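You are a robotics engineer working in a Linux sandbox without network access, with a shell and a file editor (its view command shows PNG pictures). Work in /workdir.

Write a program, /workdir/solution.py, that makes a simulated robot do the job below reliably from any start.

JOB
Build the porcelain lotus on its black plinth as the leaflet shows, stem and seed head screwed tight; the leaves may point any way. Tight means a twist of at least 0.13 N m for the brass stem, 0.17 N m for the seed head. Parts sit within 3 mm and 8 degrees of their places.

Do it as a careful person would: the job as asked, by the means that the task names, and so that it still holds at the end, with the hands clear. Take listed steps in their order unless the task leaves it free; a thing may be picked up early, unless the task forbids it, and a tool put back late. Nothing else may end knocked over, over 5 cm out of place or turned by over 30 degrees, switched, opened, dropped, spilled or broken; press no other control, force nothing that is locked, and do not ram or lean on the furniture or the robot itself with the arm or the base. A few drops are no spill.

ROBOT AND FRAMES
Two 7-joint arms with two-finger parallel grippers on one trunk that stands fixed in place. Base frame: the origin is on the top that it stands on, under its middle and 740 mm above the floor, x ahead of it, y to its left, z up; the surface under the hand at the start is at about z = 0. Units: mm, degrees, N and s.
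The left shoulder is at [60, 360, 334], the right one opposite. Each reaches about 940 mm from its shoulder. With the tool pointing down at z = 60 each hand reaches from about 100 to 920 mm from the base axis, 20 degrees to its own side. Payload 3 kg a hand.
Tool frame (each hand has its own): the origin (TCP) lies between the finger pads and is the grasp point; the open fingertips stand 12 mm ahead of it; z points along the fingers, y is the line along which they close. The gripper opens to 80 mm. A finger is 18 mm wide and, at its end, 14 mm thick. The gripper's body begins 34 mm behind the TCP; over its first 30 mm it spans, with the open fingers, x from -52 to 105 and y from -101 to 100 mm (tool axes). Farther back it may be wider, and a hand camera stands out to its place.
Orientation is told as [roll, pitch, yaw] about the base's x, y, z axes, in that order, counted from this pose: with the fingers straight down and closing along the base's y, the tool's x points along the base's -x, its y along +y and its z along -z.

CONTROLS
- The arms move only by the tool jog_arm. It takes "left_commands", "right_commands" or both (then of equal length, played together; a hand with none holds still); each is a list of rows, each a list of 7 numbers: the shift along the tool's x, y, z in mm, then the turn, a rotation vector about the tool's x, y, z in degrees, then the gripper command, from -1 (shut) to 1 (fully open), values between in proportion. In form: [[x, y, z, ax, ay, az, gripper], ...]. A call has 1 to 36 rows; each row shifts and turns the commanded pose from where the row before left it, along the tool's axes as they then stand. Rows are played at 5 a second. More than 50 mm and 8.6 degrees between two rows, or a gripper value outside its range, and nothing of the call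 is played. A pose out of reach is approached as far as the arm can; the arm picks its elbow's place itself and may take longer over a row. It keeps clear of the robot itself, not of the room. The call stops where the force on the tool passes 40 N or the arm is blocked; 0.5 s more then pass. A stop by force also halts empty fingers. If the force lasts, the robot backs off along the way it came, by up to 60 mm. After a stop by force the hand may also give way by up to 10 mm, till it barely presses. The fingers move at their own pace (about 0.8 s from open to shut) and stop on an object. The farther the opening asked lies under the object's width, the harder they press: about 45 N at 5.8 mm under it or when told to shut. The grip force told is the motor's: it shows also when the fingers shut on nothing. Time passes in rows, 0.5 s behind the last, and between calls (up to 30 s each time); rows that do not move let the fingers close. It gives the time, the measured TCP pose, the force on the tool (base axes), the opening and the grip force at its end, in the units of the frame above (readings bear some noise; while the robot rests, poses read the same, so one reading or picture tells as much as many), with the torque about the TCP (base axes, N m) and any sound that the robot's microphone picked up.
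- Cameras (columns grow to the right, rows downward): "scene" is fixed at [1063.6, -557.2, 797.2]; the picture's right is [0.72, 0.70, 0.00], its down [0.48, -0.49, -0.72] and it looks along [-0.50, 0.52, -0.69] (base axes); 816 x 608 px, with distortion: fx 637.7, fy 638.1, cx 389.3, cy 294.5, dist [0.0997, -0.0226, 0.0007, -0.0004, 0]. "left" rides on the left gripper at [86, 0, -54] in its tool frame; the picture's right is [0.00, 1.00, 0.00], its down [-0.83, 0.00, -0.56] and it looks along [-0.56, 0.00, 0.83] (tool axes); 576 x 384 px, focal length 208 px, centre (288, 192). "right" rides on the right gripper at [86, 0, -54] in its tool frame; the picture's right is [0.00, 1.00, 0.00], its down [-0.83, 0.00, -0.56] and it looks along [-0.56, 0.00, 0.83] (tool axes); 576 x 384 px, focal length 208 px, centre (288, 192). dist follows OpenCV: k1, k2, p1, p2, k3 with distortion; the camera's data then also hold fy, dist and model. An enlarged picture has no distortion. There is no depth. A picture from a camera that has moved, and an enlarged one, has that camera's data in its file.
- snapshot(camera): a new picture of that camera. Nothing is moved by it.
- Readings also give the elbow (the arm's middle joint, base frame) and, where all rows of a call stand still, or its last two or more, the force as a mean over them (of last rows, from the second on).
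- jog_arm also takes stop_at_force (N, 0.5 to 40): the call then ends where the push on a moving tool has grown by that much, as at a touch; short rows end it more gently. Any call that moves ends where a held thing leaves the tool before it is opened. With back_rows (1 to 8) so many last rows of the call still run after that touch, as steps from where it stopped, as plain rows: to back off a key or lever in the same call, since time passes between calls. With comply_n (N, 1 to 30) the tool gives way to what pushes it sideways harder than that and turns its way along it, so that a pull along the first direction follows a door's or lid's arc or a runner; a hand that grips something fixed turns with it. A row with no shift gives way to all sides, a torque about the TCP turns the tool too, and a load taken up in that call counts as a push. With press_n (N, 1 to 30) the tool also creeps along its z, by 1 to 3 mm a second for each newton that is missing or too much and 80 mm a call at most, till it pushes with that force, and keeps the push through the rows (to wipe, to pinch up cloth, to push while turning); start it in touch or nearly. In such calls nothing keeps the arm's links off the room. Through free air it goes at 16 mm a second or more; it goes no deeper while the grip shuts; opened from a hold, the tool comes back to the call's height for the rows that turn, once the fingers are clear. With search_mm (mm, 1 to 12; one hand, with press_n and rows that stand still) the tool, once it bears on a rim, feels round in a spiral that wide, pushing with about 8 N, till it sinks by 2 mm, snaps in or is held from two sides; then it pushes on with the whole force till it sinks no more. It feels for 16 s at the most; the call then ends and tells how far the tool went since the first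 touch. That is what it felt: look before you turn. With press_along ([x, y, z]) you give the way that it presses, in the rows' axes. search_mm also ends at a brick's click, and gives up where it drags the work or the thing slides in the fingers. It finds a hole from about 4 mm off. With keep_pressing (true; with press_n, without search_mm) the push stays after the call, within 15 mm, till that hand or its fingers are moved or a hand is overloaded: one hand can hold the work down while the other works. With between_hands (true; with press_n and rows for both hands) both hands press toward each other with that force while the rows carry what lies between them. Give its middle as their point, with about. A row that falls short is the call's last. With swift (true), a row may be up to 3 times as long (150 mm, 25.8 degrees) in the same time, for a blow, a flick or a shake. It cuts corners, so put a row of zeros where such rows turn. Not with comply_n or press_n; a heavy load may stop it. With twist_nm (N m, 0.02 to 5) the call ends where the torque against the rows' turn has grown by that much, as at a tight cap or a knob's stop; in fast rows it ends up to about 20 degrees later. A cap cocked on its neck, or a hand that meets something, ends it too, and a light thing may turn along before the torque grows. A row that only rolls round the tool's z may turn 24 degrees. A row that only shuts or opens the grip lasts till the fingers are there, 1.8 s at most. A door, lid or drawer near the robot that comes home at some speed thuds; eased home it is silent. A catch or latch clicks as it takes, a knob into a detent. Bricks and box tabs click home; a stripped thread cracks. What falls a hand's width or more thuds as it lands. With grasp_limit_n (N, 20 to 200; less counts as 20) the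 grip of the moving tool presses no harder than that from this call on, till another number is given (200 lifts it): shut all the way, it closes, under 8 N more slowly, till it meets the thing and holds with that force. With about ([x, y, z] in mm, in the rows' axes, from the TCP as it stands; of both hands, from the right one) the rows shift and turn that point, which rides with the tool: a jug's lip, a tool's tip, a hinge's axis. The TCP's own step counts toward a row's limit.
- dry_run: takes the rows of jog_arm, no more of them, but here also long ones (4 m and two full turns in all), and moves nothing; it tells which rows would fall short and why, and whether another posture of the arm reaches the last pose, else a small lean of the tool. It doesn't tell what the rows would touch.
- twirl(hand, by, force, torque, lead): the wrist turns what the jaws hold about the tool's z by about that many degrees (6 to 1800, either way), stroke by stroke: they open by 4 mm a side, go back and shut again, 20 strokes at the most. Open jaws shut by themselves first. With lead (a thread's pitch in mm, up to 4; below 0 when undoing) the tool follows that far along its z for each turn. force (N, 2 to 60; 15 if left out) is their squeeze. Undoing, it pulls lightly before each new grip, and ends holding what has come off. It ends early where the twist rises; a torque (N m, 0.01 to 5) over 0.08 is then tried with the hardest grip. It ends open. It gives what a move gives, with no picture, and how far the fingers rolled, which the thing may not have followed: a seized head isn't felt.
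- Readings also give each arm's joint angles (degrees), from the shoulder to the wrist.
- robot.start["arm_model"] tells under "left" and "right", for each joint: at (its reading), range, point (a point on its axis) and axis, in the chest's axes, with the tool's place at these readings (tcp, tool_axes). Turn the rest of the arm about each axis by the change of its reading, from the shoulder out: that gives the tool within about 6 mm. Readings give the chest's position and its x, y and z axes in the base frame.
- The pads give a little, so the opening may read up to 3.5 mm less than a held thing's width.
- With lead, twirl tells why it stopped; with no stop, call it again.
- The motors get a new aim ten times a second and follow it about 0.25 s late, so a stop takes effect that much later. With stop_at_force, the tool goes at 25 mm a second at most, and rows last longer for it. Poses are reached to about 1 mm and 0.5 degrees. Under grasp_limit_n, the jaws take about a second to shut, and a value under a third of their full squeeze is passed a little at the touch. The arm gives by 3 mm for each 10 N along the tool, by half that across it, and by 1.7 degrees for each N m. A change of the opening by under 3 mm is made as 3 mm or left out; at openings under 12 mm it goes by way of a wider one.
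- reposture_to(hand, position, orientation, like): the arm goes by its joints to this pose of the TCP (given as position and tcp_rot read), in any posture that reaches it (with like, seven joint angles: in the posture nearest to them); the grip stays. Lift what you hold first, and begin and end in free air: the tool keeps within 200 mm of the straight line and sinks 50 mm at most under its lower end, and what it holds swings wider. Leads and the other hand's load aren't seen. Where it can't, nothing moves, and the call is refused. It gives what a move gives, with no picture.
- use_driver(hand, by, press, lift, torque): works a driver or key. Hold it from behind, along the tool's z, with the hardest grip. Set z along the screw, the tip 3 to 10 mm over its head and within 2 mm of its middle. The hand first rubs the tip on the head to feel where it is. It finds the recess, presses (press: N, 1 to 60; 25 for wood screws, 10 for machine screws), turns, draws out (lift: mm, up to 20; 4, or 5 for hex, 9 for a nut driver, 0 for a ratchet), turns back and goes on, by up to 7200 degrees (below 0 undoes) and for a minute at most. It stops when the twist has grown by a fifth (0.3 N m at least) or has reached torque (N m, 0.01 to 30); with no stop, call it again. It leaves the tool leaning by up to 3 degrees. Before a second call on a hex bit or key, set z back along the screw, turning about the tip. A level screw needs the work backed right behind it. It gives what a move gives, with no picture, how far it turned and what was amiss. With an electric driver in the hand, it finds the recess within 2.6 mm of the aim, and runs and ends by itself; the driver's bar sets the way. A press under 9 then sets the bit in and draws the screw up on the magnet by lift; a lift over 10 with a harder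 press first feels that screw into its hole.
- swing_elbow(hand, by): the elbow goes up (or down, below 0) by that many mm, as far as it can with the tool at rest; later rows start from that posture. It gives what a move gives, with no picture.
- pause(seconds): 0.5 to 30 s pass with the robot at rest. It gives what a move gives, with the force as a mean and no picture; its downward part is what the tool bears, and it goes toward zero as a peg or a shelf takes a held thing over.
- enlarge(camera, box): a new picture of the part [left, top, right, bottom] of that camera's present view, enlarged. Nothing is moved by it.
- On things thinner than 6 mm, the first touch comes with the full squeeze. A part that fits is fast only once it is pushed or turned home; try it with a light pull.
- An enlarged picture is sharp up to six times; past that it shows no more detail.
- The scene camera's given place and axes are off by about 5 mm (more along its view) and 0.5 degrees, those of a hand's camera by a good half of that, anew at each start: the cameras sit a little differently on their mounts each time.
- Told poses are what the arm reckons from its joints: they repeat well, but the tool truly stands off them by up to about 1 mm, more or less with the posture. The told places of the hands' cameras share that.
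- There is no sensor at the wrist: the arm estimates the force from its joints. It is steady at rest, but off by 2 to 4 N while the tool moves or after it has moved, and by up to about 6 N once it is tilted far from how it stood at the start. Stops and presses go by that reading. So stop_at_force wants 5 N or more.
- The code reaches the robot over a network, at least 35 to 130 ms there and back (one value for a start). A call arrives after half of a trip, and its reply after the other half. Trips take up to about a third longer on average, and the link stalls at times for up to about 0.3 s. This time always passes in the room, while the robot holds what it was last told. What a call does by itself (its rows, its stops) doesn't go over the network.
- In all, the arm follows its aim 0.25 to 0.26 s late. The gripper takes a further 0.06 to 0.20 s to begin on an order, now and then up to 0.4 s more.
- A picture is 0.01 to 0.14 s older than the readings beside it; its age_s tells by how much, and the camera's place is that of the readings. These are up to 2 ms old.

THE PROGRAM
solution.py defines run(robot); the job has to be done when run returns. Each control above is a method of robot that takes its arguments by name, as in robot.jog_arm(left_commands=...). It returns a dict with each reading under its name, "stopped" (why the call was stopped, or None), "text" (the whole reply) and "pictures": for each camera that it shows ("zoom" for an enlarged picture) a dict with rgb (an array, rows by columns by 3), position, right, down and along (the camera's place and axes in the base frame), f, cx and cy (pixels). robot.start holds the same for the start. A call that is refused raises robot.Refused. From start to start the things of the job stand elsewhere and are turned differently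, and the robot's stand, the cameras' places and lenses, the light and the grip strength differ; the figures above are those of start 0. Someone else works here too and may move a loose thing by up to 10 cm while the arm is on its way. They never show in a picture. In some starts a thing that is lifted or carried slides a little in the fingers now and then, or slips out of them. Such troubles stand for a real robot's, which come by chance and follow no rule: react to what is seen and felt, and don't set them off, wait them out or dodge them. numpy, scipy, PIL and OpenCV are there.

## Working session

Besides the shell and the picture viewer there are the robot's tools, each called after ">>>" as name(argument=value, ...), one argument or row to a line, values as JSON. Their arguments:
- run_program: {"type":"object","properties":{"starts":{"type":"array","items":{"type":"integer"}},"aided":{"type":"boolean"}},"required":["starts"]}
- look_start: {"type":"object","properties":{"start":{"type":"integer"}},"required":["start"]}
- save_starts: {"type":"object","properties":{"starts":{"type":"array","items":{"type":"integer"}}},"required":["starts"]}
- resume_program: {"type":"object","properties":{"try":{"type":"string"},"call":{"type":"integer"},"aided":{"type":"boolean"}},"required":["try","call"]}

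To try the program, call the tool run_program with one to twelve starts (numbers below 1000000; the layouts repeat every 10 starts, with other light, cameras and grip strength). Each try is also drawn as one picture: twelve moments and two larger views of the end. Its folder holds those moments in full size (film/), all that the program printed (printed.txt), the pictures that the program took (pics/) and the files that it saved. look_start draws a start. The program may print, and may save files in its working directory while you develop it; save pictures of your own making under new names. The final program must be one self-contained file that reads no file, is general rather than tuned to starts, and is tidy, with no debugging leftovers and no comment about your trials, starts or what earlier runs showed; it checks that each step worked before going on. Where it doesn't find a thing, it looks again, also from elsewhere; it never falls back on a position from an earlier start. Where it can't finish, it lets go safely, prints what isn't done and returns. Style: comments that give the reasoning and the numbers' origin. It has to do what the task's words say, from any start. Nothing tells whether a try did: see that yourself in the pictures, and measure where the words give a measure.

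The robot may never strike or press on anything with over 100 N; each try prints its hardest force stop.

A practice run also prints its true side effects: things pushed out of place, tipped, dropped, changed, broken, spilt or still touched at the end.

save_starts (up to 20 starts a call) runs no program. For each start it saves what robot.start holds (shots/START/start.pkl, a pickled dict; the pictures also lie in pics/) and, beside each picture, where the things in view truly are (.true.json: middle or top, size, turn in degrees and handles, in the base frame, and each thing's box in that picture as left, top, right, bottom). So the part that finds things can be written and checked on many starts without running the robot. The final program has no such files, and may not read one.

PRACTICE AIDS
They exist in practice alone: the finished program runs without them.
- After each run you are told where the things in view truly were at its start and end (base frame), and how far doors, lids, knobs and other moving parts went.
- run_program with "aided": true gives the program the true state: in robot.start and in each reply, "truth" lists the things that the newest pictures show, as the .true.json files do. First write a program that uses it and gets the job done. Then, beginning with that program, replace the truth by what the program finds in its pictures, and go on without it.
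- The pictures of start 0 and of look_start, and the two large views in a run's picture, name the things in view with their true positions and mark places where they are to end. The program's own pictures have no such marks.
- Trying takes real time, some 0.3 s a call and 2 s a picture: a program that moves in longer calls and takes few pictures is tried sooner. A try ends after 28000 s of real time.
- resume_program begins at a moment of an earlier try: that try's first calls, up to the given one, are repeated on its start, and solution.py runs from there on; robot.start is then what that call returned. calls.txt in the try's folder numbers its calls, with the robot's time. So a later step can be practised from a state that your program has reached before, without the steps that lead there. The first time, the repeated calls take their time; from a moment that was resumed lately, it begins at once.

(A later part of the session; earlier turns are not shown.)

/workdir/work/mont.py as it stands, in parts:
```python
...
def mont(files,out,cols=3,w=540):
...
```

>>> run_program(
  starts=[20,21,22,23,24,25,26,27,28,29],
  aided=true,
)

```text
start 20: the program ran to its end; ended at 232 s after 200 calls; force stops 0; side effects: none; picture: runs/014_start20/film.png
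truly, at the start (base frame, mm): lotus plinth middle [470.0, -10.0, 21.0], turned 90.0 degrees; stem bead middle [699.0, -288.0, 9.0], turned -77.0 degrees; large lotus leaf middle [611.0, -337.0, 17.0], turned -93.0 degrees; stem bead middle [488.0, -414.0, 19.0], turned -119.0 degrees; small lotus leaf middle [516.0, -329.0, 17.0], turned -87.0 degrees; stem bead middle [495.0, -228.0, 19.0], turned 89.0 degrees; sepal ring middle [395.0, -415.0, 16.0], turned -170.0 degrees; widest petal ring middle [371.0, 353.0, 32.0], turned -42.0 degrees; wide petal ring middle [620.0, 231.0, 30.0], turned 99.0 degrees; narrow petal ring middle [590.0, 387.0, 26.0], turned 85.0 degrees; smallest petal ring middle [500.0, 213.0, 22.0], turned 89.0 degrees; brass stem middle [400.0, -236.0, 101.0], turned 179.0 degrees; seed head middle [405.0, 214.0, 23.0], turned 179.0 degrees; stem board middle [498.0, -308.0, 10.0], turned 89.0 degrees; petal board middle [521.0, 288.0, 5.0], turned 89.0 degrees; lotus leaflet middle [179.0, 12.0, 133.0], turned 88.0 degrees
truly, at the end (base frame, mm): lotus plinth middle [468.0, -11.0, 21.0], turned 86.0 degrees; stem bead middle [699.0, -288.0, 9.0], turned -77.0 degrees; large lotus leaf middle [611.0, -337.0, 17.0], turned -93.0 degrees; stem bead middle [488.0, -414.0, 19.0], turned -119.0 degrees; small lotus leaf middle [516.0, -329.0, 17.0], turned -87.0 degrees; stem bead middle [495.0, -228.0, 19.0], turned 89.0 degrees; sepal ring middle [395.0, -415.0, 16.0], turned -170.0 degrees; widest petal ring middle [371.0, 353.0, 32.0], turned -42.0 degrees; wide petal ring middle [620.0, 231.0, 30.0], turned 99.0 degrees; narrow petal ring middle [590.0, 387.0, 26.0], turned 85.0 degrees; smallest petal ring middle [500.0, 213.0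, 22.0], turned 89.0 degrees; brass stem middle [468.0, -11.0, 121.0], turned 174.0 degrees; seed head middle [405.0, 214.0, 23.0], turned 179.0 degrees; stem board middle [498.0, -308.0, 10.0], turned 89.0 degrees; petal board middle [521.0, 288.0, 5.0], turned 89.0 degrees; lotus leaflet middle [179.0, 12.0, 133.0], turned 88.0 degrees
grip 8.1 36.9 ([400.0, -236.0, 101.0], 0, 'rel', 89.0, 'plinth', [470.0, -10.0, 21.0], 90.0)
held [530.7  -9.7 240.5] 8.1 ([531.0, -10.0, 175.0], 0, 'rel', 89.0, 'plinth', [470.0, -10.0, 21.0], 90.0)
set [469.7 -10.1 190.6] ([470.0, -10.0, 126.0], 0, 'rel', 88.0, 'plinth', [470.0, -10.0, 21.0], 90.0)
hold [513.   33.9  42.6] [-0.1, -0.2, 12.2]
0 20.599999999999994 [469.5 -10.2 190.1] [-1.2, 1.0, 1.8] T 0.18 -0.01 29.6 ([470.0, -10.0, 124.0], 0, 'rel', 128.0, 'plinth', [470.0, -10.0, 20.0], 90.0) None
1 32.099999999999994 [469.8 -10.4 188.3] [-0.5, 2.6, -1.0] T 0.13 0.03 28.8 ([470.0, -10.0, 124.0], 0, 'rel', -142.0, 'plinth', [470.0, -10.0, 20.0], 90.0) None
2 43.5 [469.6 -10.1 188.6] [-4.2, 4.0, 1.3] T 0.05 0.05 28.6 ([470.0, -10.0, 123.0], 0, 'rel', -52.0, 'plinth', [470.0, -10.0, 20.0], 90.0) None
3 54.89999999999999 [469.6 -10.3 186.3] [-1.9, 2.4, 0.0] T 0.15 0.06 28.2 ([470.0, -10.0, 122.0], 0, 'rel', 39.0, 'plinth', [470.0, -10.0, 20.0], 90.0) None
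4 66.3 [469.3  -9.2 185.5] [-5.0, -0.4, -0.9] T 0.02 0.05 28.3 ([470.0, -10.0, 121.0], 0, 'rel', 129.0, 'plinth', [470.0, -10.0, 20.0], 90.0) None
5 77.89999999999999 [469.4 -10.3 185.2] [-1.4, 3.0, 0.6] T 0.22 -0.04 29.6 ([469.0, -10.0, 121.0], 0, 'rel', 94.0, 'plinth', [469.0, -10.0, 21.0], 89.0) None
6 88.7 [468.3  -9.1 185.5] [-6.5, -0.9, 3.8] T -0.04 0.07 29.0 ([468.0, -9.0, 121.0], 0, 'rel', 92.0, 'plinth', [468.0, -9.0, 21.0], 87.0) None
foot 23.5 23.8 ([468.0, -10.0, 121.0], 0, 'rel', 88.0, 'plinth', [468.0, -10.0, 21.0], 87.0) None
foot 23.5 21.3 ([468.0, -11.0, 121.0], 0, 'rel', 88.0, 'plinth', [468.0, -11.0, 20.0], 86.0) None
end ([468.0, -11.0, 121.0], 0, 'rel', 88.0, 'plinth', [468.0, -11.0, 21.0], 86.0) 178.6
231.3

start 21: the program ran to its end; ended at 213 s after 198 calls; force stops 0; side effects: none; picture: runs/014_start21/film.png
truly, at the start (base frame, mm): lotus plinth middle [470.0, -10.0, 21.0], turned 90.0 degrees; stem bead middle [620.0, -220.0, 19.0], turned 90.0 degrees; large lotus leaf middle [609.0, -326.0, 17.0], turned -92.0 degrees; stem bead middle [432.0, -355.0, 19.0], turned 125.0 degrees; small lotus leaf middle [513.0, -320.0, 17.0], turned -86.0 degrees; stem bead middle [490.0, -220.0, 19.0], turned 90.0 degrees; sepal ring middle [382.0, -416.0, 16.0], turned 93.0 degrees; widest petal ring middle [397.0, 389.0, 32.0], turned 162.0 degrees; wide petal ring middle [611.0, 232.0, 30.0], turned 96.0 degrees; narrow petal ring middle [593.0, 393.0, 26.0], turned -163.0 degrees; smallest petal ring middle [490.0, 220.0, 22.0], turned 86.0 degrees; brass stem middle [395.0, -230.0, 101.0], turned 180.0 degrees; seed head middle [395.0, 226.0, 23.0], turned 176.0 degrees; stem board middle [495.0, -300.0, 10.0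], turned 90.0 degrees; petal board middle [515.0, 293.0, 5.0], turned 86.0 degrees; lotus leaflet middle [169.0, 2.0, 133.0], turned 93.0 degrees
truly, at the end (base frame, mm): lotus plinth middle [470.0, -10.0, 21.0], turned 90.0 degrees; stem bead middle [620.0, -220.0, 19.0], turned 90.0 degrees; large lotus leaf middle [609.0, -326.0, 17.0], turned -92.0 degrees; stem bead middle [432.0, -355.0, 19.0], turned 126.0 degrees; small lotus leaf middle [513.0, -320.0, 17.0], turned -86.0 degrees; stem bead middle [490.0, -220.0, 19.0], turned 90.0 degrees; sepal ring middle [382.0, -416.0, 16.0], turned 93.0 degrees; widest petal ring middle [397.0, 389.0, 32.0], turned 162.0 degrees; wide petal ring middle [611.0, 232.0, 30.0], turned 96.0 degrees; narrow petal ring middle [593.0, 393.0, 26.0], turned -163.0 degrees; smallest petal ring middle [490.0, 220.0, 22.0], turned 86.0 degrees; brass stem middle [470.0, -10.0, 121.0], turned -175.0 degrees; seed head middle [395.0, 226.0, 23.0], turned 176.0 degrees; petal board middle [515.0, 293.0, 5.0], turned 86.0 degrees; stem board middle [495.0, -300.0, 10.0], turned 90.0 degrees; lotus leaflet middle [169.0, 2.0, 133.0], turned 93.0 degrees
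grip 8.0 33.8 ([395.0, -230.0, 101.0], 0, 'rel', 90.0, 'plinth', [470.0, -10.0, 21.0], 90.0)
held [531.3 -10.  239.5] 8.0 ([532.0, -11.0, 175.0], 0, 'rel', 90.0, 'plinth', [470.0, -10.0, 21.0], 90.0)
set [469.1  -9.9 189.7] ([470.0, -10.0, 126.0], 0, 'rel', 90.0, 'plinth', [470.0, -10.0, 21.0], 90.0)
hold [513.6  32.4  42.7] [-1.9, -0.6, 17.4]
0 18.299999999999997 [470.5 -10.6 189.2] [5.7, 0.2, 0.0] T 0.07 0.13 26.8 ([470.0, -10.0, 124.0], 0, 'rel', 130.0, 'plinth', [470.0, -10.0, 20.0], 90.0) None
1 29.200000000000003 [469.7 -10.1 188.9] [1.0, 1.0, 2.9] T 0.07 0.09 27.0 ([470.0, -10.0, 124.0], 0, 'rel', -139.0, 'plinth', [470.0, -10.0, 20.0], 90.0) None
2 39.900000000000006 [470.  -10.3 187.4] [6.1, -1.0, 1.2] T 0.08 0.06 27.2 ([470.0, -10.0, 123.0], 0, 'rel', -49.0, 'plinth', [470.0, -10.0, 20.0], 90.0) None
3 50.5 [470.  -10.3 186.6] [5.4, 0.0, 1.1] T 0.11 0.07 27.3 ([470.0, -10.0, 122.0], 0, 'rel', 41.0, 'plinth', [470.0, -10.0, 20.0], 90.0) None
4 61.2 [470.3 -10.4 184.9] [6.7, -1.2, 0.5] T 0.06 -0.03 27.4 ([470.0, -10.0, 121.0], 0, 'rel', 132.0, 'plinth', [470.0, -10.0, 20.0], 90.0) None
5 72.7 [468.9  -9.3 185. ] [4.9, 3.4, 2.7] T 0.02 0.03 20.1 ([470.0, -10.0, 121.0], 0, 'rel', 101.0, 'plinth', [470.0, -10.0, 20.0], 90.0) None
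6 83.9 [469.5  -9.7 184.5] [2.1, 0.0, 3.1] T 0.19 0.19 20.1 ([470.0, -10.0, 121.0], 0, 'rel', 99.0, 'plinth', [470.0, -10.0, 20.0], 90.0) None
foot 23.0 17.9 ([470.0, -10.0, 121.0], 0, 'rel', 95.0, 'plinth', [470.0, -10.0, 20.0], 90.0) None
foot 23.0 18.0 ([470.0, -10.0, 121.0], 0, 'rel', 95.0, 'plinth', [470.0, -10.0, 20.0], 90.0) None
end ([470.0, -10.0, 121.0], 0, 'rel', 95.0, 'plinth', [470.0, -10.0, 21.0], 90.0) 161.1
212.6

start 22: the program ran to its end; ended at 201 s after 195 calls; force stops 0; side effects: none; picture: runs/014_start22/film.png
truly, at the start (base frame, mm): lotus plinth middle [470.0, 40.0, 21.0], turned 90.0 degrees; stem bead middle [620.0, -170.0, 19.0], turned 90.0 degrees; large lotus leaf middle [609.0, -276.0, 17.0], turned -92.0 degrees; stem bead middle [555.0, -170.0, 19.0], turned 90.0 degrees; small lotus leaf middle [513.0, -270.0, 17.0], turned -86.0 degrees; stem bead middle [490.0, -170.0, 19.0], turned 90.0 degrees; sepal ring middle [413.0, -347.0, 16.0], turned -122.0 degrees; widest petal ring middle [400.0, 386.0, 32.0], turned 79.0 degrees; wide petal ring middle [601.0, 289.0, 30.0], turned 99.0 degrees; narrow petal ring middle [631.0, 412.0, 26.0], turned -168.0 degrees; smallest petal ring middle [481.0, 271.0, 22.0], turned 89.0 degrees; brass stem middle [395.0, -180.0, 101.0], turned 180.0 degrees; seed head middle [386.0, 273.0, 23.0], turned 179.0 degrees; stem board middle [495.0, -250.0, 10.0], turned 90.0 degrees; petal board middle [502.0, 346.0, 5.0], turned 89.0 degrees
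truly, at the end (base frame, mm): lotus plinth middle [443.0, 51.0, 21.0], turned 78.0 degrees; stem bead middle [620.0, -170.0, 19.0], turned 90.0 degrees; large lotus leaf middle [609.0, -277.0, 17.0], turned -92.0 degrees; stem bead middle [555.0, -170.0, 19.0], turned 90.0 degrees; small lotus leaf middle [513.0, -270.0, 17.0], turned -86.0 degrees; stem bead middle [490.0, -170.0, 19.0], turned 90.0 degrees; sepal ring middle [413.0, -347.0, 16.0], turned -122.0 degrees; widest petal ring middle [400.0, 386.0, 32.0], turned 79.0 degrees; wide petal ring middle [601.0, 289.0, 30.0], turned 99.0 degrees; narrow petal ring middle [631.0, 412.0, 26.0], turned -168.0 degrees; smallest petal ring middle [481.0, 271.0, 22.0], turned 89.0 degrees; brass stem middle [422.0, 142.0, 25.0], turned 43.0 degrees; seed head middle [386.0, 273.0, 23.0], turned 179.0 degrees; stem board middle [495.0, -250.0, 10.0], turned 90.0 degrees; petal board middle [502.0, 346.0, 5.0], turned 89.0 degrees; lotus leaflet middle [190.0, 40.0, 133.0], turned 90.0 degrees
grip 7.9 21.0 ([395.0, -180.0, 101.0], 0, 'rel', 90.0, 'plinth', [470.0, 40.0, 21.0], 90.0)
held [530.2  39.6 239.5] 7.3 ([531.0, 39.0, 154.0], 0, 'rel', 92.0, 'plinth', [470.0, 40.0, 21.0], 90.0)
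set [469.1  40.8 205.2] ([477.0, 41.0, 121.0], 6, 'rel', 97.0, 'plinth', [470.0, 40.0, 21.0], 90.0)
hold [514.   83.2  42.8] [-2.3, 0.8, 17.8]
0 17.4 [468.9  41.4 203.8] [0.2, -0.5, -0.1] T 0.01 0.02 15.7 ([491.0, 104.0, 83.0], 62, 'rel', 73.0, 'plinth', [470.0, 40.0, 20.0], 90.0) None
1 26.699999999999996 [468.5  41.1 203.3] [-0.2, -0.3, 1.7] T -0.08 0.05 16.3 ([490.0, 105.0, 83.0], 62, 'rel', 73.0, 'plinth', [470.0, 40.0, 20.0], 90.0) None
2 35.50000000000001 [469.   41.7 202.2] [0.6, 0.1, 1.1] T 0.05 0.07 16.8 ([490.0, 105.0, 82.0], 62, 'rel', 74.0, 'plinth', [470.0, 40.0, 20.0], 90.0) None
3 45.9 [469.3  40.8 200.8] [0.4, 0.6, 0.8] T 0.0 0.07 16.4 ([489.0, 105.0, 82.0], 62, 'rel', 75.0, 'plinth', [470.0, 40.0, 20.0], 90.0) None
4 56.4 [469.   40.5 201.2] [1.0, 1.4, 0.7] T -0.07 0.08 16.6 ([488.0, 105.0, 82.0], 62, 'rel', 76.0, 'plinth', [470.0, 40.0, 20.0], 90.0) None
5 65.5 [469.   41.4 199.3] [-0.7, -0.8, 0.7] T 0.02 0.23 16.8 ([487.0, 105.0, 82.0], 62, 'rel', 76.0, 'plinth', [470.0, 40.0, 20.0], 90.0) None
6 75.80000000000001 [469.4  40.3 199.6] [-0.4, 0.4, 0.6] T -0.03 0.01 16.5 ([486.0, 106.0, 81.0], 63, 'rel', 77.0, 'plinth', [470.0, 40.0, 20.0], 90.0) None
foot 21.8 21.1 ([482.0, 117.0, 85.0], 60, 'rel', 99.0, 'plinth', [451.0, 48.0, 20.0], 83.0) None
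foot 0.0 16.0 ([425.0, 141.0, 24.0], 103, 'rel', -37.0, 'plinth', [451.0, 48.0, 20.0], 83.0) None
end ([422.0, 142.0, 25.0], 103, 'rel', -35.0, 'plinth', [443.0, 51.0, 21.0], 78.0) 153.7
200.6

start 23: the program ran to its end; ended at 208 s after 195 calls; force stops 0; side effects: none; picture: runs/014_start23/film.png
truly, at the start (base frame, mm): lotus plinth middle [470.0, -10.0, 21.0], turned 90.0 degrees; stem bead middle [620.0, -220.0, 19.0], turned 90.0 degrees; large lotus leaf middle [608.0, -327.0, 17.0], turned -92.0 degrees; stem bead middle [587.0, -439.0, 9.0], turned 1.0 degrees; small lotus leaf middle [512.0, -321.0, 17.0], turned -86.0 degrees; stem bead middle [490.0, -220.0, 19.0], turned 90.0 degrees; sepal ring middle [408.0, -397.0, 16.0], turned -92.0 degrees; widest petal ring middle [380.0, 388.0, 32.0], turned -177.0 degrees; wide petal ring middle [595.0, 225.0, 30.0], turned 100.0 degrees; narrow petal ring middle [569.0, 432.0, 17.0], turned 72.0 degrees; smallest petal ring middle [475.0, 205.0, 22.0], turned 90.0 degrees; brass stem middle [395.0, -230.0, 101.0], turned 180.0 degrees; seed head middle [544.0, 342.0, 23.0], turned 116.0 degrees; stem board middle [495.0, -300.0, 10.0], turned 90.0 degrees; petal board middle [495.0, 280.0, 5.0], turned 90.0 degrees; lotus leaflet middle [174.0, 6.0, 133.0], turned 89.0 degrees
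truly, at the end (base frame, mm): lotus plinth middle [469.0, -10.0, 21.0], turned 88.0 degrees; stem bead middle [620.0, -220.0, 19.0], turned 90.0 degrees; large lotus leaf middle [608.0, -327.0, 17.0], turned -92.0 degrees; stem bead middle [587.0, -439.0, 9.0], turned 1.0 degrees; small lotus leaf middle [512.0, -321.0, 17.0], turned -86.0 degrees; stem bead middle [490.0, -220.0, 19.0], turned 90.0 degrees; sepal ring middle [408.0, -397.0, 16.0], turned -92.0 degrees; widest petal ring middle [380.0, 388.0, 32.0], turned -177.0 degrees; wide petal ring middle [595.0, 225.0, 30.0], turned 100.0 degrees; narrow petal ring middle [569.0, 432.0, 17.0], turned 72.0 degrees; smallest petal ring middle [475.0, 205.0, 22.0], turned 90.0 degrees; brass stem middle [469.0, -10.0, 121.0], turned 178.0 degrees; seed head middle [544.0, 342.0, 23.0], turned 116.0 degrees; stem board middle [495.0, -300.0, 10.0], turned 90.0 degrees; petal board middle [495.0, 280.0, 5.0], turned 90.0 degrees; lotus leaflet middle [174.0, 6.0, 133.0], turned 89.0 degrees
grip 8.1 37.1 ([395.0, -230.0, 101.0], 0, 'rel', 90.0, 'plinth', [470.0, -10.0, 21.0], 90.0)
held [531.6 -10.  239.1] 8.1 ([531.0, -10.0, 174.0], 0, 'rel', 90.0, 'plinth', [470.0, -10.0, 21.0], 90.0)
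set [470.2 -10.2 190.4] ([470.0, -10.0, 126.0], 0, 'rel', 90.0, 'plinth', [470.0, -10.0, 21.0], 90.0)
hold [512.9  33.   42.4] [1.9, 2.9, 17.0]
0 17.400000000000006 [470.5 -10.5 189.2] [0.5, -1.3, -2.1] T 0.08 0.01 29.3 ([470.0, -10.0, 124.0], 0, 'rel', 130.0, 'plinth', [470.0, -10.0, 20.0], 90.0) None
1 28.0 [470.1  -9.9 188.3] [-0.6, 3.0, -0.4] T 0.13 0.2 29.3 ([470.0, -10.0, 124.0], 0, 'rel', -140.0, 'plinth', [470.0, -10.0, 20.0], 90.0) None
2 38.7 [470.1  -9.8 187.9] [-0.2, -0.2, 0.5] T 0.0 0.17 28.8 ([470.0, -10.0, 123.0], 0, 'rel', -50.0, 'plinth', [470.0, -10.0, 20.0], 90.0) None
3 47.7 [470.6 -10.4 186.3] [-0.2, 1.2, -0.2] T -0.02 0.02 29.3 ([470.0, -10.0, 122.0], 0, 'rel', 40.0, 'plinth', [470.0, -10.0, 20.0], 90.0) None
4 56.8 [470.5 -10.8 185.8] [-0.8, 1.6, -1.6] T 0.06 -0.02 29.7 ([470.0, -10.0, 121.0], 0, 'rel', 130.0, 'plinth', [470.0, -10.0, 20.0], 90.0) None
5 66.60000000000001 [470.5 -11.  185.2] [1.5, -1.8, -0.8] T 0.06 0.07 29.5 ([469.0, -10.0, 121.0], 0, 'rel', 96.0, 'plinth', [469.0, -10.0, 20.0], 89.0) None
6 76.10000000000001 [470.6 -11.2 185.6] [-2.3, 1.3, 1.6] T 0.04 0.23 28.9 ([469.0, -10.0, 121.0], 0, 'rel', 92.0, 'plinth', [469.0, -10.0, 21.0], 88.0) None
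foot 23.4 22.6 ([469.0, -10.0, 121.0], 0, 'rel', 90.0, 'plinth', [469.0, -10.0, 20.0], 88.0) None
foot 23.4 20.0 ([469.0, -10.0, 121.0], 0, 'rel', 90.0, 'plinth', [469.0, -10.0, 20.0], 88.0) None
end ([469.0, -10.0, 121.0], 0, 'rel', 90.0, 'plinth', [469.0, -10.0, 21.0], 88.0) 160.6
208.3

start 24: the program ran to its end; ended at 214 s after 195 calls; force stops 0; side effects: none; picture: runs/014_start24/film.png
truly, at the start (base frame, mm): lotus plinth middle [470.0, -10.0, 21.0], turned 90.0 degrees; stem bead middle [620.0, -220.0, 19.0], turned 90.0 degrees; large lotus leaf middle [609.0, -326.0, 17.0], turned -92.0 degrees; stem bead middle [555.0, -220.0, 19.0], turned 90.0 degrees; small lotus leaf middle [513.0, -320.0, 17.0], turned -86.0 degrees; stem bead middle [490.0, -220.0, 19.0], turned 90.0 degrees; sepal ring middle [425.0, -383.0, 16.0], turned -69.0 degrees; widest petal ring middle [400.0, 373.0, 32.0], turned -63.0 degrees; wide petal ring middle [615.0, 249.0, 30.0], turned 103.0 degrees; narrow petal ring middle [544.0, 456.0, 16.0], turned 98.0 degrees; smallest petal ring middle [496.0, 223.0, 22.0], turned 93.0 degrees; brass stem middle [395.0, -230.0, 101.0], turned 180.0 degrees; seed head middle [402.0, 219.0, 23.0], turned -177.0 degrees; petal board middle [513.0, 299.0, 5.0], turned 93.0 degrees; stem board middle [495.0, -300.0, 10.0], turned 90.0 degrees
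truly, at the end (base frame, mm): lotus plinth middle [464.0, -9.0, 21.0], turned 83.0 degrees; stem bead middle [620.0, -220.0, 19.0], turned 90.0 degrees; large lotus leaf middle [609.0, -326.0, 17.0], turned -92.0 degrees; stem bead middle [555.0, -220.0, 19.0], turned 90.0 degrees; small lotus leaf middle [513.0, -320.0, 17.0], turned -86.0 degrees; stem bead middle [490.0, -220.0, 19.0], turned 90.0 degrees; sepal ring middle [425.0, -383.0, 16.0], turned -69.0 degrees; widest petal ring middle [400.0, 373.0, 32.0], turned -63.0 degrees; wide petal ring middle [615.0, 249.0, 30.0], turned 103.0 degrees; narrow petal ring middle [544.0, 456.0, 16.0], turned 98.0 degrees; smallest petal ring middle [496.0, 223.0, 22.0], turned 93.0 degrees; brass stem middle [464.0, -9.0, 121.0], turned 173.0 degrees; seed head middle [402.0, 219.0, 23.0], turned -177.0 degrees; stem board middle [495.0, -300.0, 10.0], turned 90.0 degrees; petal board middle [513.0, 299.0, 5.0], turned 93.0 degrees; lotus leaflet middle [174.0, 17.0, 133.0], turned 90.0 degrees
grip 7.9 41.1 ([395.0, -230.0, 101.0], 0, 'rel', 90.0, 'plinth', [470.0, -10.0, 21.0], 90.0)
held [530.1 -10.2 239.8] 7.9 ([530.0, -11.0, 176.0], 0, 'rel', 90.0, 'plinth', [470.0, -10.0, 21.0], 90.0)
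set [469.8  -9.5 189.8] ([470.0, -10.0, 126.0], 0, 'rel', 90.0, 'plinth', [470.0, -10.0, 21.0], 90.0)
hold [514.2  33.6  42.8] [-0.3, 1.8, 14.3]
0 19.599999999999994 [469.2 -10.1 189.2] [-0.9, -0.8, -1.2] T 0.09 -0.09 32.6 ([469.0, -10.0, 125.0], 0, 'rel', 130.0, 'plinth', [469.0, -10.0, 21.0], 90.0) None
1 30.200000000000003 [468.7  -9.5 188.7] [-2.8, -1.5, -1.0] T 0.03 0.08 30.5 ([469.0, -10.0, 124.0], 0, 'rel', -140.0, 'plinth', [469.0, -10.0, 20.0], 90.0) None
2 40.5 [468.2  -8.9 186.6] [-4.2, -0.1, -0.7] T 0.01 -0.03 32.0 ([469.0, -10.0, 123.0], 0, 'rel', -49.0, 'plinth', [469.0, -10.0, 21.0], 89.0) None
3 50.89999999999999 [468.4  -8.7 186.2] [-4.7, -1.7, 1.8] T 0.14 -0.01 32.7 ([469.0, -10.0, 122.0], 0, 'rel', 41.0, 'plinth', [468.0, -10.0, 21.0], 89.0) None
4 62.0 [468.5  -8.6 185.4] [-5.2, -0.9, 2.5] T 0.07 -0.02 29.7 ([469.0, -10.0, 121.0], 1, 'rel', 131.0, 'plinth', [468.0, -10.0, 21.0], 89.0) None
5 72.3 [468.6 -11.  184.2] [-5.5, -3.7, 2.2] T 0.08 0.01 31.9 ([467.0, -9.0, 121.0], 0, 'rel', 96.0, 'plinth', [466.0, -9.0, 21.0], 87.0) None
6 82.60000000000001 [467.5  -6.3 185.5] [-5.3, 6.6, 2.6] T 0.04 0.31 29.3 ([468.0, -8.0, 122.0], 2, 'rel', 94.0, 'plinth', [465.0, -8.0, 22.0], 85.0) None
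foot 23.4 23.3 ([465.0, -8.0, 121.0], 0, 'rel', 90.0, 'plinth', [465.0, -8.0, 21.0], 84.0) None
foot 23.8 24.8 ([464.0, -9.0, 121.0], 0, 'rel', 90.0, 'plinth', [464.0, -9.0, 21.0], 83.0) None
end ([464.0, -9.0, 121.0], 0, 'rel', 90.0, 'plinth', [464.0, -9.0, 21.0], 83.0) 164.8
214.1

start 25: the program ran to its end; ended at 204 s after 197 calls; force stops 0; side effects: none; picture: runs/014_start25/film.png
truly, at the start (base frame, mm): lotus plinth middle [470.0, -10.0, 21.0], turned 90.0 degrees; stem bead middle [620.0, -411.0, 19.0], turned -144.0 degrees; large lotus leaf middle [609.0, -326.0, 17.0], turned -92.0 degrees; stem bead middle [555.0, -220.0, 19.0], turned 90.0 degrees; small lotus leaf middle [513.0, -320.0, 17.0], turned -86.0 degrees; stem bead middle [490.0, -220.0, 19.0], turned 90.0 degrees; sepal ring middle [423.0, -416.0, 16.0], turned -57.0 degrees; widest petal ring middle [392.0, 345.0, 32.0], turned -157.0 degrees; wide petal ring middle [615.0, 238.0, 30.0], turned 101.0 degrees; narrow petal ring middle [598.0, 389.0, 26.0], turned 158.0 degrees; smallest petal ring middle [495.0, 217.0, 22.0], turned 91.0 degrees; brass stem middle [395.0, -230.0, 101.0], turned 180.0 degrees; seed head middle [400.0, 215.0, 23.0], turned -179.0 degrees; stem board middle [495.0, -300.0, 10.0], turned 90.0 degrees; petal board middle [514.0, 292.0, 5.0], turned 91.0 degrees; lotus leaflet middle [190.0, -10.0, 133.0], turned 90.0 degrees
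truly, at the end (base frame, mm): lotus plinth middle [468.0, -9.0, 21.0], turned 87.0 degrees; stem bead middle [620.0, -411.0, 19.0], turned -144.0 degrees; large lotus leaf middle [609.0, -326.0, 17.0], turned -92.0 degrees; stem bead middle [555.0, -220.0, 19.0], turned 90.0 degrees; small lotus leaf middle [513.0, -320.0, 17.0], turned -86.0 degrees; stem bead middle [490.0, -220.0, 19.0], turned 90.0 degrees; sepal ring middle [423.0, -416.0, 16.0], turned -57.0 degrees; widest petal ring middle [392.0, 345.0, 32.0], turned -157.0 degrees; wide petal ring middle [615.0, 238.0, 30.0], turned 101.0 degrees; narrow petal ring middle [598.0, 389.0, 26.0], turned 158.0 degrees; smallest petal ring middle [495.0, 217.0, 22.0], turned 91.0 degrees; brass stem middle [468.0, -9.0, 121.0], turned 178.0 degrees; seed head middle [400.0, 215.0, 23.0], turned -179.0 degrees; stem board middle [495.0, -300.0, 10.0], turned 90.0 degrees; petal board middle [514.0, 292.0, 5.0], turned 91.0 degrees; lotus leaflet middle [190.0, -10.0, 133.0], turned 90.0 degrees
grip 8.0 36.2 ([395.0, -230.0, 101.0], 0, 'rel', 90.0, 'plinth', [470.0, -10.0, 21.0], 90.0)
held [530.1  -9.3 238.7] 8.0 ([531.0, -10.0, 174.0], 0, 'rel', 91.0, 'plinth', [470.0, -10.0, 21.0], 90.0)
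set [469.2  -9.9 190. ] ([470.0, -10.0, 126.0], 0, 'rel', 90.0, 'plinth', [470.0, -10.0, 21.0], 90.0)
hold [512.7  33.5  42.6] [-2.1, 0.3, 12.7]
0 17.299999999999997 [469.8 -10.1 188.9] [1.0, 0.2, 0.4] T 0.15 0.19 28.8 ([470.0, -10.0, 125.0], 0, 'rel', 130.0, 'plinth', [470.0, -10.0, 21.0], 90.0) None
1 27.900000000000006 [469.6 -10.  188.1] [2.1, -0.8, 3.0] T -0.04 0.02 28.2 ([470.0, -10.0, 124.0], 0, 'rel', -140.0, 'plinth', [470.0, -10.0, 21.0], 90.0) None
2 36.900000000000006 [469.8 -10.2 186.7] [3.4, -1.0, 1.0] T 0.06 0.13 29.0 ([470.0, -10.0, 123.0], 0, 'rel', -50.0, 'plinth', [470.0, -10.0, 21.0], 90.0) None
3 47.5 [470.1 -11.1 186.2] [5.6, 2.4, -0.2] T 0.14 0.0 28.6 ([470.0, -10.0, 122.0], 0, 'rel', 39.0, 'plinth', [470.0, -10.0, 21.0], 90.0) None
4 57.7 [469.8 -10.3 185. ] [2.9, -0.8, 0.7] T 0.04 -0.05 28.4 ([470.0, -10.0, 121.0], 0, 'rel', 129.0, 'plinth', [470.0, -10.0, 21.0], 90.0) None
5 68.3 [468.9  -9.9 184.8] [0.9, -0.6, 2.7] T 0.04 -0.07 28.2 ([469.0, -10.0, 121.0], 0, 'rel', 98.0, 'plinth', [469.0, -10.0, 21.0], 89.0) None
6 78.89999999999999 [468.7 -10.4 185.8] [0.3, 0.4, 3.2] T -0.01 -0.06 26.9 ([468.0, -9.0, 121.0], 0, 'rel', 95.0, 'plinth', [468.0, -9.0, 21.0], 88.0) None
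foot 23.4 20.9 ([468.0, -9.0, 121.0], 0, 'rel', 90.0, 'plinth', [468.0, -9.0, 21.0], 88.0) None
foot 23.4 19.7 ([468.0, -9.0, 121.0], 0, 'rel', 91.0, 'plinth', [468.0, -9.0, 21.0], 87.0) None
end ([468.0, -9.0, 121.0], 0, 'rel', 91.0, 'plinth', [468.0, -9.0, 21.0], 87.0) 159.6
204.1

start 26: the program ran to its end; ended at 208 s after 192 calls; force stops 0; side effects: none; picture: runs/014_start26/film.png
truly, at the start (base frame, mm): lotus plinth middle [470.0, 40.0, 21.0], turned 90.0 degrees; stem bead middle [620.0, -170.0, 19.0], turned 90.0 degrees; large lotus leaf middle [609.0, -276.0, 17.0], turned -92.0 degrees; stem bead middle [555.0, -170.0, 19.0], turned 90.0 degrees; small lotus leaf middle [513.0, -270.0, 17.0], turned -86.0 degrees; stem bead middle [490.0, -170.0, 19.0], turned 90.0 degrees; sepal ring middle [401.0, -350.0, 16.0], turned -57.0 degrees; widest petal ring middle [351.0, 420.0, 29.0], turned -151.0 degrees; wide petal ring middle [624.0, 299.0, 30.0], turned 101.0 degrees; narrow petal ring middle [617.0, 430.0, 26.0], turned 79.0 degrees; smallest petal ring middle [504.0, 277.0, 22.0], turned 91.0 degrees; brass stem middle [395.0, -180.0, 101.0], turned 180.0 degrees; seed head middle [409.0, 276.0, 23.0], turned -179.0 degrees; stem board middle [495.0, -250.0, 10.0], turned 90.0 degrees; petal board middle [523.0, 353.0, 5.0], turned 91.0 degrees
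truly, at the end (base frame, mm): lotus plinth middle [469.0, 40.0, 21.0], turned 89.0 degrees; stem bead middle [620.0, -170.0, 19.0], turned 90.0 degrees; large lotus leaf middle [609.0, -276.0, 17.0], turned -92.0 degrees; stem bead middle [555.0, -170.0, 19.0], turned 90.0 degrees; small lotus leaf middle [513.0, -270.0, 17.0], turned -86.0 degrees; stem bead middle [490.0, -170.0, 19.0], turned 90.0 degrees; sepal ring middle [401.0, -350.0, 16.0], turned -57.0 degrees; widest petal ring middle [351.0, 420.0, 29.0], turned -151.0 degrees; wide petal ring middle [624.0, 299.0, 30.0], turned 101.0 degrees; narrow petal ring middle [617.0, 430.0, 26.0], turned 79.0 degrees; smallest petal ring middle [504.0, 277.0, 22.0], turned 91.0 degrees; brass stem middle [469.0, 40.0, 121.0], turned 179.0 degrees; seed head middle [409.0, 276.0, 23.0], turned -179.0 degrees; stem board middle [495.0, -250.0, 10.0], turned 90.0 degrees; petal board middle [523.0, 353.0, 5.0], turned 91.0 degrees; lotus leaflet middle [172.0, 56.0, 133.0], turned 89.0 degrees
grip 8.2 27.3 ([395.0, -181.0, 101.0], 0, 'rel', 90.0, 'plinth', [470.0, 40.0, 21.0], 90.0)
held [531.   40.  239.5] 8.2 ([531.0, 40.0, 175.0], 0, 'rel', 90.0, 'plinth', [470.0, 40.0, 21.0], 90.0)
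set [470.6  40.1 190.2] ([470.0, 40.0, 126.0], 0, 'rel', 90.0, 'plinth', [470.0, 40.0, 21.0], 90.0)
hold [512.   84.1  41.8] [3.6, -1.4, 4.9]
0 15.899999999999999 [469.9  40.5 189.8] [-2.8, -1.0, 2.3] T -0.1 -0.21 21.7 ([470.0, 40.0, 124.0], 0, 'rel', 130.0, 'plinth', [470.0, 40.0, 20.0], 90.0) None
1 27.300000000000004 [469.4  40.7 188.6] [-3.2, -1.6, -0.6] T -0.09 -0.19 21.3 ([470.0, 40.0, 124.0], 0, 'rel', -139.0, 'plinth', [470.0, 40.0, 20.0], 90.0) None
2 36.4 [469.6  40.6 187.4] [-3.8, -0.5, 2.3] T -0.12 -0.16 21.4 ([470.0, 40.0, 123.0], 0, 'rel', -49.0, 'plinth', [470.0, 40.0, 20.0], 90.0) None
3 47.49999999999999 [469.1  41.5 187.2] [-4.1, -1.5, 2.5] T -0.09 -0.1 21.4 ([470.0, 40.0, 122.0], 0, 'rel', 42.0, 'plinth', [470.0, 40.0, 20.0], 90.0) None
4 58.199999999999996 [469.4  40.5 186. ] [-4.3, -0.7, 3.1] T -0.05 -0.1 21.7 ([470.0, 40.0, 121.0], 0, 'rel', 132.0, 'plinth', [470.0, 40.0, 20.0], 90.0) None
5 69.19999999999999 [469.2  40.9 184.8] [-4.0, -1.7, 3.1] T -0.16 -0.14 21.9 ([470.0, 41.0, 121.0], 0, 'rel', 99.0, 'plinth', [469.0, 41.0, 20.0], 89.0) None
6 79.0 [469.3  40.1 185.3] [-3.7, -0.4, 2.7] T -0.03 -0.11 22.0 ([469.0, 40.0, 121.0], 0, 'rel', 97.0, 'plinth', [469.0, 40.0, 21.0], 89.0) None
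foot 23.1 22.9 ([469.0, 40.0, 121.0], 0, 'rel', 95.0, 'plinth', [469.0, 41.0, 20.0], 89.0) None
foot 23.5 23.8 ([469.0, 40.0, 121.0], 0, 'rel', 90.0, 'plinth', [469.0, 40.0, 20.0], 89.0) None
end ([469.0, 40.0, 121.0], 0, 'rel', 90.0, 'plinth', [469.0, 40.0, 21.0], 89.0) 158.5
207.9

start 27: the program ran to its end; ended at 212 s after 195 calls; force stops 0; side effects: none; picture: runs/014_start27/film.png
truly, at the start (base frame, mm): lotus plinth middle [470.0, -10.0, 21.0], turned 90.0 degrees; stem bead middle [403.0, -445.0, 9.0], turned -5.0 degrees; large lotus leaf middle [608.0, -327.0, 17.0], turned -92.0 degrees; stem bead middle [471.0, -406.0, 19.0], turned -91.0 degrees; small lotus leaf middle [512.0, -321.0, 17.0], turned -86.0 degrees; stem bead middle [490.0, -220.0, 19.0], turned 90.0 degrees; sepal ring middle [405.0, -342.0, 16.0], turned 90.0 degrees; widest petal ring middle [417.0, 433.0, 24.0], turned 164.0 degrees; wide petal ring middle [595.0, 225.0, 30.0], turned 100.0 degrees; narrow petal ring middle [595.0, 366.0, 26.0], turned -59.0 degrees; smallest petal ring middle [419.0, 299.0, 22.0], turned 99.0 degrees; brass stem middle [395.0, -230.0, 101.0], turned 180.0 degrees; seed head middle [346.0, 299.0, 23.0], turned 57.0 degrees; stem board middle [495.0, -300.0, 10.0], turned 90.0 degrees; petal board middle [495.0, 280.0, 5.0], turned 90.0 degrees
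truly, at the end (base frame, mm): lotus plinth middle [468.0, -8.0, 21.0], turned 88.0 degrees; stem bead middle [403.0, -445.0, 9.0], turned -5.0 degrees; large lotus leaf middle [608.0, -327.0, 17.0], turned -92.0 degrees; stem bead middle [471.0, -406.0, 19.0], turned -91.0 degrees; small lotus leaf middle [512.0, -321.0, 17.0], turned -86.0 degrees; stem bead middle [490.0, -220.0, 19.0], turned 90.0 degrees; sepal ring middle [405.0, -342.0, 16.0], turned 90.0 degrees; widest petal ring middle [417.0, 433.0, 24.0], turned 164.0 degrees; wide petal ring middle [595.0, 225.0, 30.0], turned 100.0 degrees; narrow petal ring middle [595.0, 366.0, 26.0], turned -59.0 degrees; smallest petal ring middle [419.0, 299.0, 22.0], turned 99.0 degrees; brass stem middle [468.0, -8.0, 121.0], turned 132.0 degrees; seed head middle [346.0, 299.0, 23.0], turned 57.0 degrees; stem board middle [495.0, -300.0, 10.0], turned 90.0 degrees; petal board middle [495.0, 280.0, 5.0], turned 90.0 degrees; lotus leaflet middle [190.0, -10.0, 133.0], turned 90.0 degrees
grip 8.0 22.2 ([395.0, -230.0, 101.0], 0, 'rel', 90.0, 'plinth', [470.0, -10.0, 21.0], 90.0)
held [530.4  -8.9 239.6] 8.0 ([530.0, -10.0, 175.0], 0, 'rel', 90.0, 'plinth', [470.0, -10.0, 21.0], 90.0)
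set [470.4  -9.3 195.9] ([471.0, -9.0, 132.0], 0, 'rel', 90.0, 'plinth', [470.0, -10.0, 21.0], 90.0)
hold [513.6  33.2  42.7] [-0.8, -1.2, 16.2]
0 17.5 [469.4  -9.3 194.7] [-4.3, -3.7, 2.0] T 0.14 0.06 22.2 ([470.0, -10.0, 125.0], 0, 'rel', 133.0, 'plinth', [470.0, -10.0, 21.0], 90.0) None
1 27.099999999999994 [469.4  -9.5 194. ] [-3.8, -1.3, 3.9] T 0.13 0.06 21.9 ([470.0, -10.0, 124.0], 0, 'rel', -131.0, 'plinth', [470.0, -10.0, 21.0], 90.0) None
2 36.3 [469.3  -9.  193.4] [-3.2, -0.1, 2.1] T 0.08 0.05 22.0 ([470.0, -10.0, 123.0], 0, 'rel', -40.0, 'plinth', [470.0, -10.0, 21.0], 89.0) None
3 47.3 [468.6  -8.4 192.6] [-4.7, -0.3, 3.3] T 0.03 0.14 21.7 ([470.0, -10.0, 122.0], 0, 'rel', 50.0, 'plinth', [469.0, -10.0, 21.0], 89.0) None
4 58.0 [469.4  -9.1 190.9] [-5.1, 1.6, 0.6] T 0.06 0.15 22.1 ([470.0, -10.0, 121.0], 0, 'rel', 140.0, 'plinth', [469.0, -10.0, 21.0], 89.0) None
5 68.9 [469.3 -10.1 190.9] [-3.6, -3.4, 3.7] T -0.06 0.24 21.8 ([469.0, -9.0, 121.0], 0, 'rel', 50.0, 'plinth', [469.0, -9.0, 21.0], 88.0) None
6 80.0 [469.6 -10.  189.9] [-4.1, -3.4, 4.0] T 0.11 0.09 21.8 ([468.0, -8.0, 121.0], 0, 'rel', 47.0, 'plinth', [468.0, -8.0, 21.0], 88.0) None
foot 23.5 22.0 ([468.0, -8.0, 121.0], 0, 'rel', 45.0, 'plinth', [468.0, -8.0, 21.0], 88.0) None
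foot 23.5 22.0 ([468.0, -8.0, 121.0], 0, 'rel', 44.0, 'plinth', [468.0, -8.0, 21.0], 88.0) None
end ([468.0, -8.0, 121.0], 0, 'rel', 44.0, 'plinth', [468.0, -8.0, 21.0], 88.0) 163.4
212.3

start 28: the program ran to its end; ended at 207 s after 198 calls; force stops 0; side effects: none; picture: runs/014_start28/film.png
truly, at the start (base frame, mm): lotus plinth middle [470.0, -10.0, 21.0], turned 90.0 degrees; stem bead middle [672.0, -370.0, 9.0], turned -10.0 degrees; large lotus leaf middle [608.0, -327.0, 17.0], turned -92.0 degrees; stem bead middle [555.0, -220.0, 19.0], turned 90.0 degrees; small lotus leaf middle [512.0, -321.0, 17.0], turned -86.0 degrees; stem bead middle [423.0, -434.0, 9.0], turned 176.0 degrees; sepal ring middle [405.0, -342.0, 16.0], turned 90.0 degrees; widest petal ring middle [424.0, 381.0, 32.0], turned 98.0 degrees; wide petal ring middle [610.0, 236.0, 30.0], turned 102.0 degrees; narrow petal ring middle [659.0, 382.0, 26.0], turned -119.0 degrees; smallest petal ring middle [560.0, 367.0, 22.0], turned -171.0 degrees; brass stem middle [395.0, -230.0, 101.0], turned 180.0 degrees; seed head middle [215.0, 303.0, 13.0], turned -70.0 degrees; stem board middle [495.0, -300.0, 10.0], turned 90.0 degrees; petal board middle [509.0, 288.0, 5.0], turned 92.0 degrees; lotus leaflet middle [190.0, -10.0, 133.0], turned 90.0 degrees
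truly, at the end (base frame, mm): lotus plinth middle [470.0, -10.0, 21.0], turned 90.0 degrees; stem bead middle [672.0, -370.0, 9.0], turned -10.0 degrees; large lotus leaf middle [608.0, -327.0, 17.0], turned -92.0 degrees; stem bead middle [555.0, -220.0, 19.0], turned 90.0 degrees; small lotus leaf middle [512.0, -321.0, 17.0], turned -86.0 degrees; stem bead middle [423.0, -434.0, 9.0], turned 176.0 degrees; sepal ring middle [405.0, -342.0, 16.0], turned 90.0 degrees; widest petal ring middle [424.0, 381.0, 32.0], turned 98.0 degrees; wide petal ring middle [610.0, 236.0, 30.0], turned 102.0 degrees; narrow petal ring middle [659.0, 382.0, 26.0], turned -119.0 degrees; smallest petal ring middle [560.0, 367.0, 22.0], turned -171.0 degrees; brass stem middle [409.0, 82.0, 25.0], turned -133.0 degrees; seed head middle [215.0, 303.0, 13.0], turned -70.0 degrees; stem board middle [495.0, -300.0, 10.0], turned 90.0 degrees; lotus leaflet middle [190.0, -10.0, 133.0], turned 90.0 degrees; petal board middle [509.0, 288.0, 5.0], turned 92.0 degrees
grip 8.0 31.9 ([395.0, -230.0, 101.0], 0, 'rel', 90.0, 'plinth', [470.0, -10.0, 21.0], 90.0)
held [529.   -9.3 241. ] 8.0 ([530.0, -10.0, 176.0], 0, 'rel', 90.0, 'plinth', [470.0, -10.0, 21.0], 90.0)
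set [469.3  -9.  195.7] ([469.0, -9.0, 132.0], 0, 'rel', 90.0, 'plinth', [470.0, -10.0, 21.0], 90.0)
hold [512.9  33.3  42.8] [-2.3, 1.4, 15.4]
0 18.400000000000006 [469.1  -9.3 194.6] [1.6, -0.6, -1.1] T -0.09 -0.07 0.0 ([409.0, 82.0, 25.0], 103, 'rel', 137.0, 'plinth', [470.0, -10.0, 21.0], 90.0) None
1 29.200000000000003 [468.8  -9.2 193.1] [0.1, -0.6, -2.3] T -0.13 -0.03 6.5 ([409.0, 82.0, 25.0], 103, 'rel', 137.0, 'plinth', [470.0, -10.0, 21.0], 90.0) None
2 39.10000000000001 [468.4  -8.8 192.9] [0.3, -1.3, -0.9] T -0.13 -0.12 5.7 ([409.0, 82.0, 25.0], 103, 'rel', 137.0, 'plinth', [470.0, -10.0, 21.0], 90.0) None
3 50.0 [469.5  -9.4 192.3] [-0.4, -1.3, -1.0] T -0.18 0.0 6.9 ([409.0, 82.0, 25.0], 103, 'rel', 137.0, 'plinth', [470.0, -10.0, 21.0], 90.0) None
4 60.8 [469.2  -9.4 191. ] [-1.1, -1.9, -1.4] T -0.2 -0.14 6.0 ([409.0, 82.0, 25.0], 103, 'rel', 137.0, 'plinth', [470.0, -10.0, 21.0], 90.0) None
5 70.9 [469.3  -9.7 190. ] [-1.1, 0.4, -2.1] T -0.19 -0.03 5.4 ([409.0, 82.0, 25.0], 103, 'rel', 137.0, 'plinth', [470.0, -10.0, 21.0], 90.0) None
6 81.7 [469.6  -9.4 189.8] [0.7, -1.5, -0.7] T -0.14 -0.1 6.0 ([409.0, 82.0, 25.0], 103, 'rel', 137.0, 'plinth', [470.0, -10.0, 21.0], 90.0) None
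foot 7.3 27.9 ([409.0, 82.0, 25.0], 103, 'rel', 137.0, 'plinth', [470.0, -10.0, 21.0], 90.0) None
foot 7.3 28.0 ([409.0, 82.0, 25.0], 103, 'rel', 137.0, 'plinth', [470.0, -10.0, 21.0], 90.0) None
end ([409.0, 82.0, 25.0], 103, 'rel', 137.0, 'plinth', [470.0, -10.0, 21.0], 90.0) 159.2
207.3

start 29: the program ran to its end; ended at 210 s after 199 calls; force stops 0; side effects: none; picture: runs/014_start29/film.png
truly, at the start (base frame, mm): lotus plinth middle [470.0, -10.0, 21.0], turned 90.0 degrees; stem bead middle [699.0, -323.0, 9.0], turned -72.0 degrees; large lotus leaf middle [609.0, -326.0, 17.0], turned -92.0 degrees; stem bead middle [555.0, -220.0, 19.0], turned 90.0 degrees; small lotus leaf middle [513.0, -320.0, 17.0], turned -86.0 degrees; stem bead middle [521.0, -402.0, 19.0], turned -126.0 degrees; sepal ring middle [410.0, -404.0, 16.0], turned -56.0 degrees; widest petal ring middle [374.0, 336.0, 32.0], turned -167.0 degrees; wide petal ring middle [595.0, 225.0, 30.0], turned 100.0 degrees; narrow petal ring middle [607.0, 361.0, 26.0], turned 111.0 degrees; smallest petal ring middle [475.0, 205.0, 22.0], turned 90.0 degrees; brass stem middle [395.0, -230.0, 101.0], turned 180.0 degrees; stem board middle [495.0, -300.0, 10.0], turned 90.0 degrees; petal board middle [495.0, 280.0, 5.0], turned 90.0 degrees; lotus leaflet middle [186.0, -5.0, 133.0], turned 90.0 degrees
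truly, at the end (base frame, mm): lotus plinth middle [469.0, -10.0, 21.0], turned 90.0 degrees; stem bead middle [699.0, -323.0, 9.0], turned -72.0 degrees; large lotus leaf middle [609.0, -326.0, 17.0], turned -92.0 degrees; stem bead middle [555.0, -220.0, 19.0], turned 90.0 degrees; small lotus leaf middle [513.0, -320.0, 17.0], turned -86.0 degrees; stem bead middle [521.0, -402.0, 19.0], turned -126.0 degrees; sepal ring middle [410.0, -404.0, 16.0], turned -56.0 degrees; widest petal ring middle [374.0, 336.0, 32.0], turned -167.0 degrees; wide petal ring middle [595.0, 225.0, 30.0], turned 100.0 degrees; narrow petal ring middle [607.0, 361.0, 26.0], turned 111.0 degrees; smallest petal ring middle [475.0, 205.0, 22.0], turned 90.0 degrees; brass stem middle [469.0, -10.0, 121.0], turned -176.0 degrees; seed head middle [380.0, 205.0, 23.0], turned -180.0 degrees; stem board middle [495.0, -300.0, 10.0], turned 90.0 degrees; petal board middle [495.0, 280.0, 5.0], turned 90.0 degrees; lotus leaflet middle [186.0, -5.0, 133.0], turned 90.0 degrees
grip 7.9 35.9 ([395.0, -230.0, 101.0], 0, 'rel', 90.0, 'plinth', [470.0, -10.0, 21.0], 90.0)
held [530.8  -8.5 239.3] 7.9 ([530.0, -9.0, 174.0], 0, 'rel', 89.0, 'plinth', [470.0, -10.0, 21.0], 90.0)
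set [470.1  -9.9 190.1] ([470.0, -10.0, 126.0], 0, 'rel', 89.0, 'plinth', [470.0, -10.0, 21.0], 90.0)
hold [515.   32.2  42.6] [-2.8, 2.1, 18.1]
0 20.799999999999997 [469.7  -9.8 189.3] [-0.6, 1.8, 0.4] T -0.04 -0.05 28.3 ([470.0, -10.0, 124.0], 0, 'rel', 130.0, 'plinth', [470.0, -10.0, 20.0], 90.0) None
1 31.299999999999997 [470.  -10.3 188.4] [-0.1, -0.7, -0.6] T -0.06 0.04 27.6 ([470.0, -10.0, 124.0], 0, 'rel', -140.0, 'plinth', [470.0, -10.0, 20.0], 90.0) None
2 41.7 [469.6  -9.7 187.2] [1.8, 0.0, -0.7] T -0.16 0.01 28.1 ([470.0, -10.0, 123.0], 0, 'rel', -49.0, 'plinth', [470.0, -10.0, 20.0], 90.0) None
3 52.099999999999994 [470.1 -10.4 185.9] [0.9, 0.5, -0.4] T -0.07 0.01 27.5 ([470.0, -10.0, 122.0], 0, 'rel', 41.0, 'plinth', [470.0, -10.0, 20.0], 90.0) None
4 62.5 [469.9  -9.8 186.1] [-2.8, 0.8, 1.9] T -0.1 -0.01 27.8 ([470.0, -10.0, 121.0], 0, 'rel', 132.0, 'plinth', [470.0, -10.0, 20.0], 90.0) None
5 71.9 [470.3 -10.1 184.8] [0.0, -1.7, 2.8] T -0.01 0.05 21.2 ([470.0, -10.0, 121.0], 0, 'rel', 97.0, 'plinth', [470.0, -10.0, 20.0], 90.0) None
6 81.9 [469.6  -9.9 185. ] [-2.4, -1.0, 2.5] T -0.07 0.2 27.8 ([469.0, -10.0, 121.0], 0, 'rel', 94.0, 'plinth', [469.0, -10.0, 20.0], 90.0) None
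foot 22.9 19.1 ([469.0, -10.0, 121.0], 0, 'rel', 94.0, 'plinth', [469.0, -10.0, 20.0], 90.0) None
foot 22.9 19.1 ([469.0, -10.0, 121.0], 0, 'rel', 94.0, 'plinth', [469.0, -10.0, 20.0], 90.0) None
end ([469.0, -10.0, 121.0], 0, 'rel', 94.0, 'plinth', [469.0, -10.0, 21.0], 90.0) 161.3
210.4
```

```bash
cd /workdir
cat > work/dat.py <<'E'
import pickle,cv2,numpy as np,glob
def load(run,s):
    L=pickle.load(open(f'/workdir/runs/{run:03d}_start{s}/log.pkl','rb'))
    for e in L:
        if 'pic' in e: e['pic']['rgb']=cv2.imdecode(e['pic']['png'],1)
    return L
def bgr(e,txt=None):
    im=np.ascontiguousarray(e['pic']['rgb'][...,::-1])
    if txt is not None: cv2.putText(im,txt,(4,18),0,.6,(0,255,255),1)
    return im
E
python3 - <<'E'
import sys; sys.path.insert(0,'work')
from dat import *; from mont import mont
ims=[]
for s in (20,23,28):
    L=load(14,s)
    ims+=[bgr(e,f"{s} {e['hand']}") for e in L if e['tag']=='fingers2' and e['hand']=='left']
    ims+=[bgr(e,f"{s} {e['hand']}") for e in L if e['tag']=='fingers' and e['hand']=='right']
mont(ims,'work/a.png',2,700)
print({k:v for k,v in L[1]['pic'].items() if k not in('rgb','png')}, L[1]['width'])
E
```

```text
{'position': array([470.8, 300. , 430.9]), 'right': array([-0.0013,  1.    ,  0.0023]), 'down': array([9.780e-01, 7.000e-04, 2.083e-01]), 'along': array([ 0.2083,  0.0025, -0.978 ]), 'f': 415.4, 'cx': 288.0, 'cy': 0.0, 'age_s': 0.076} 80.1
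```

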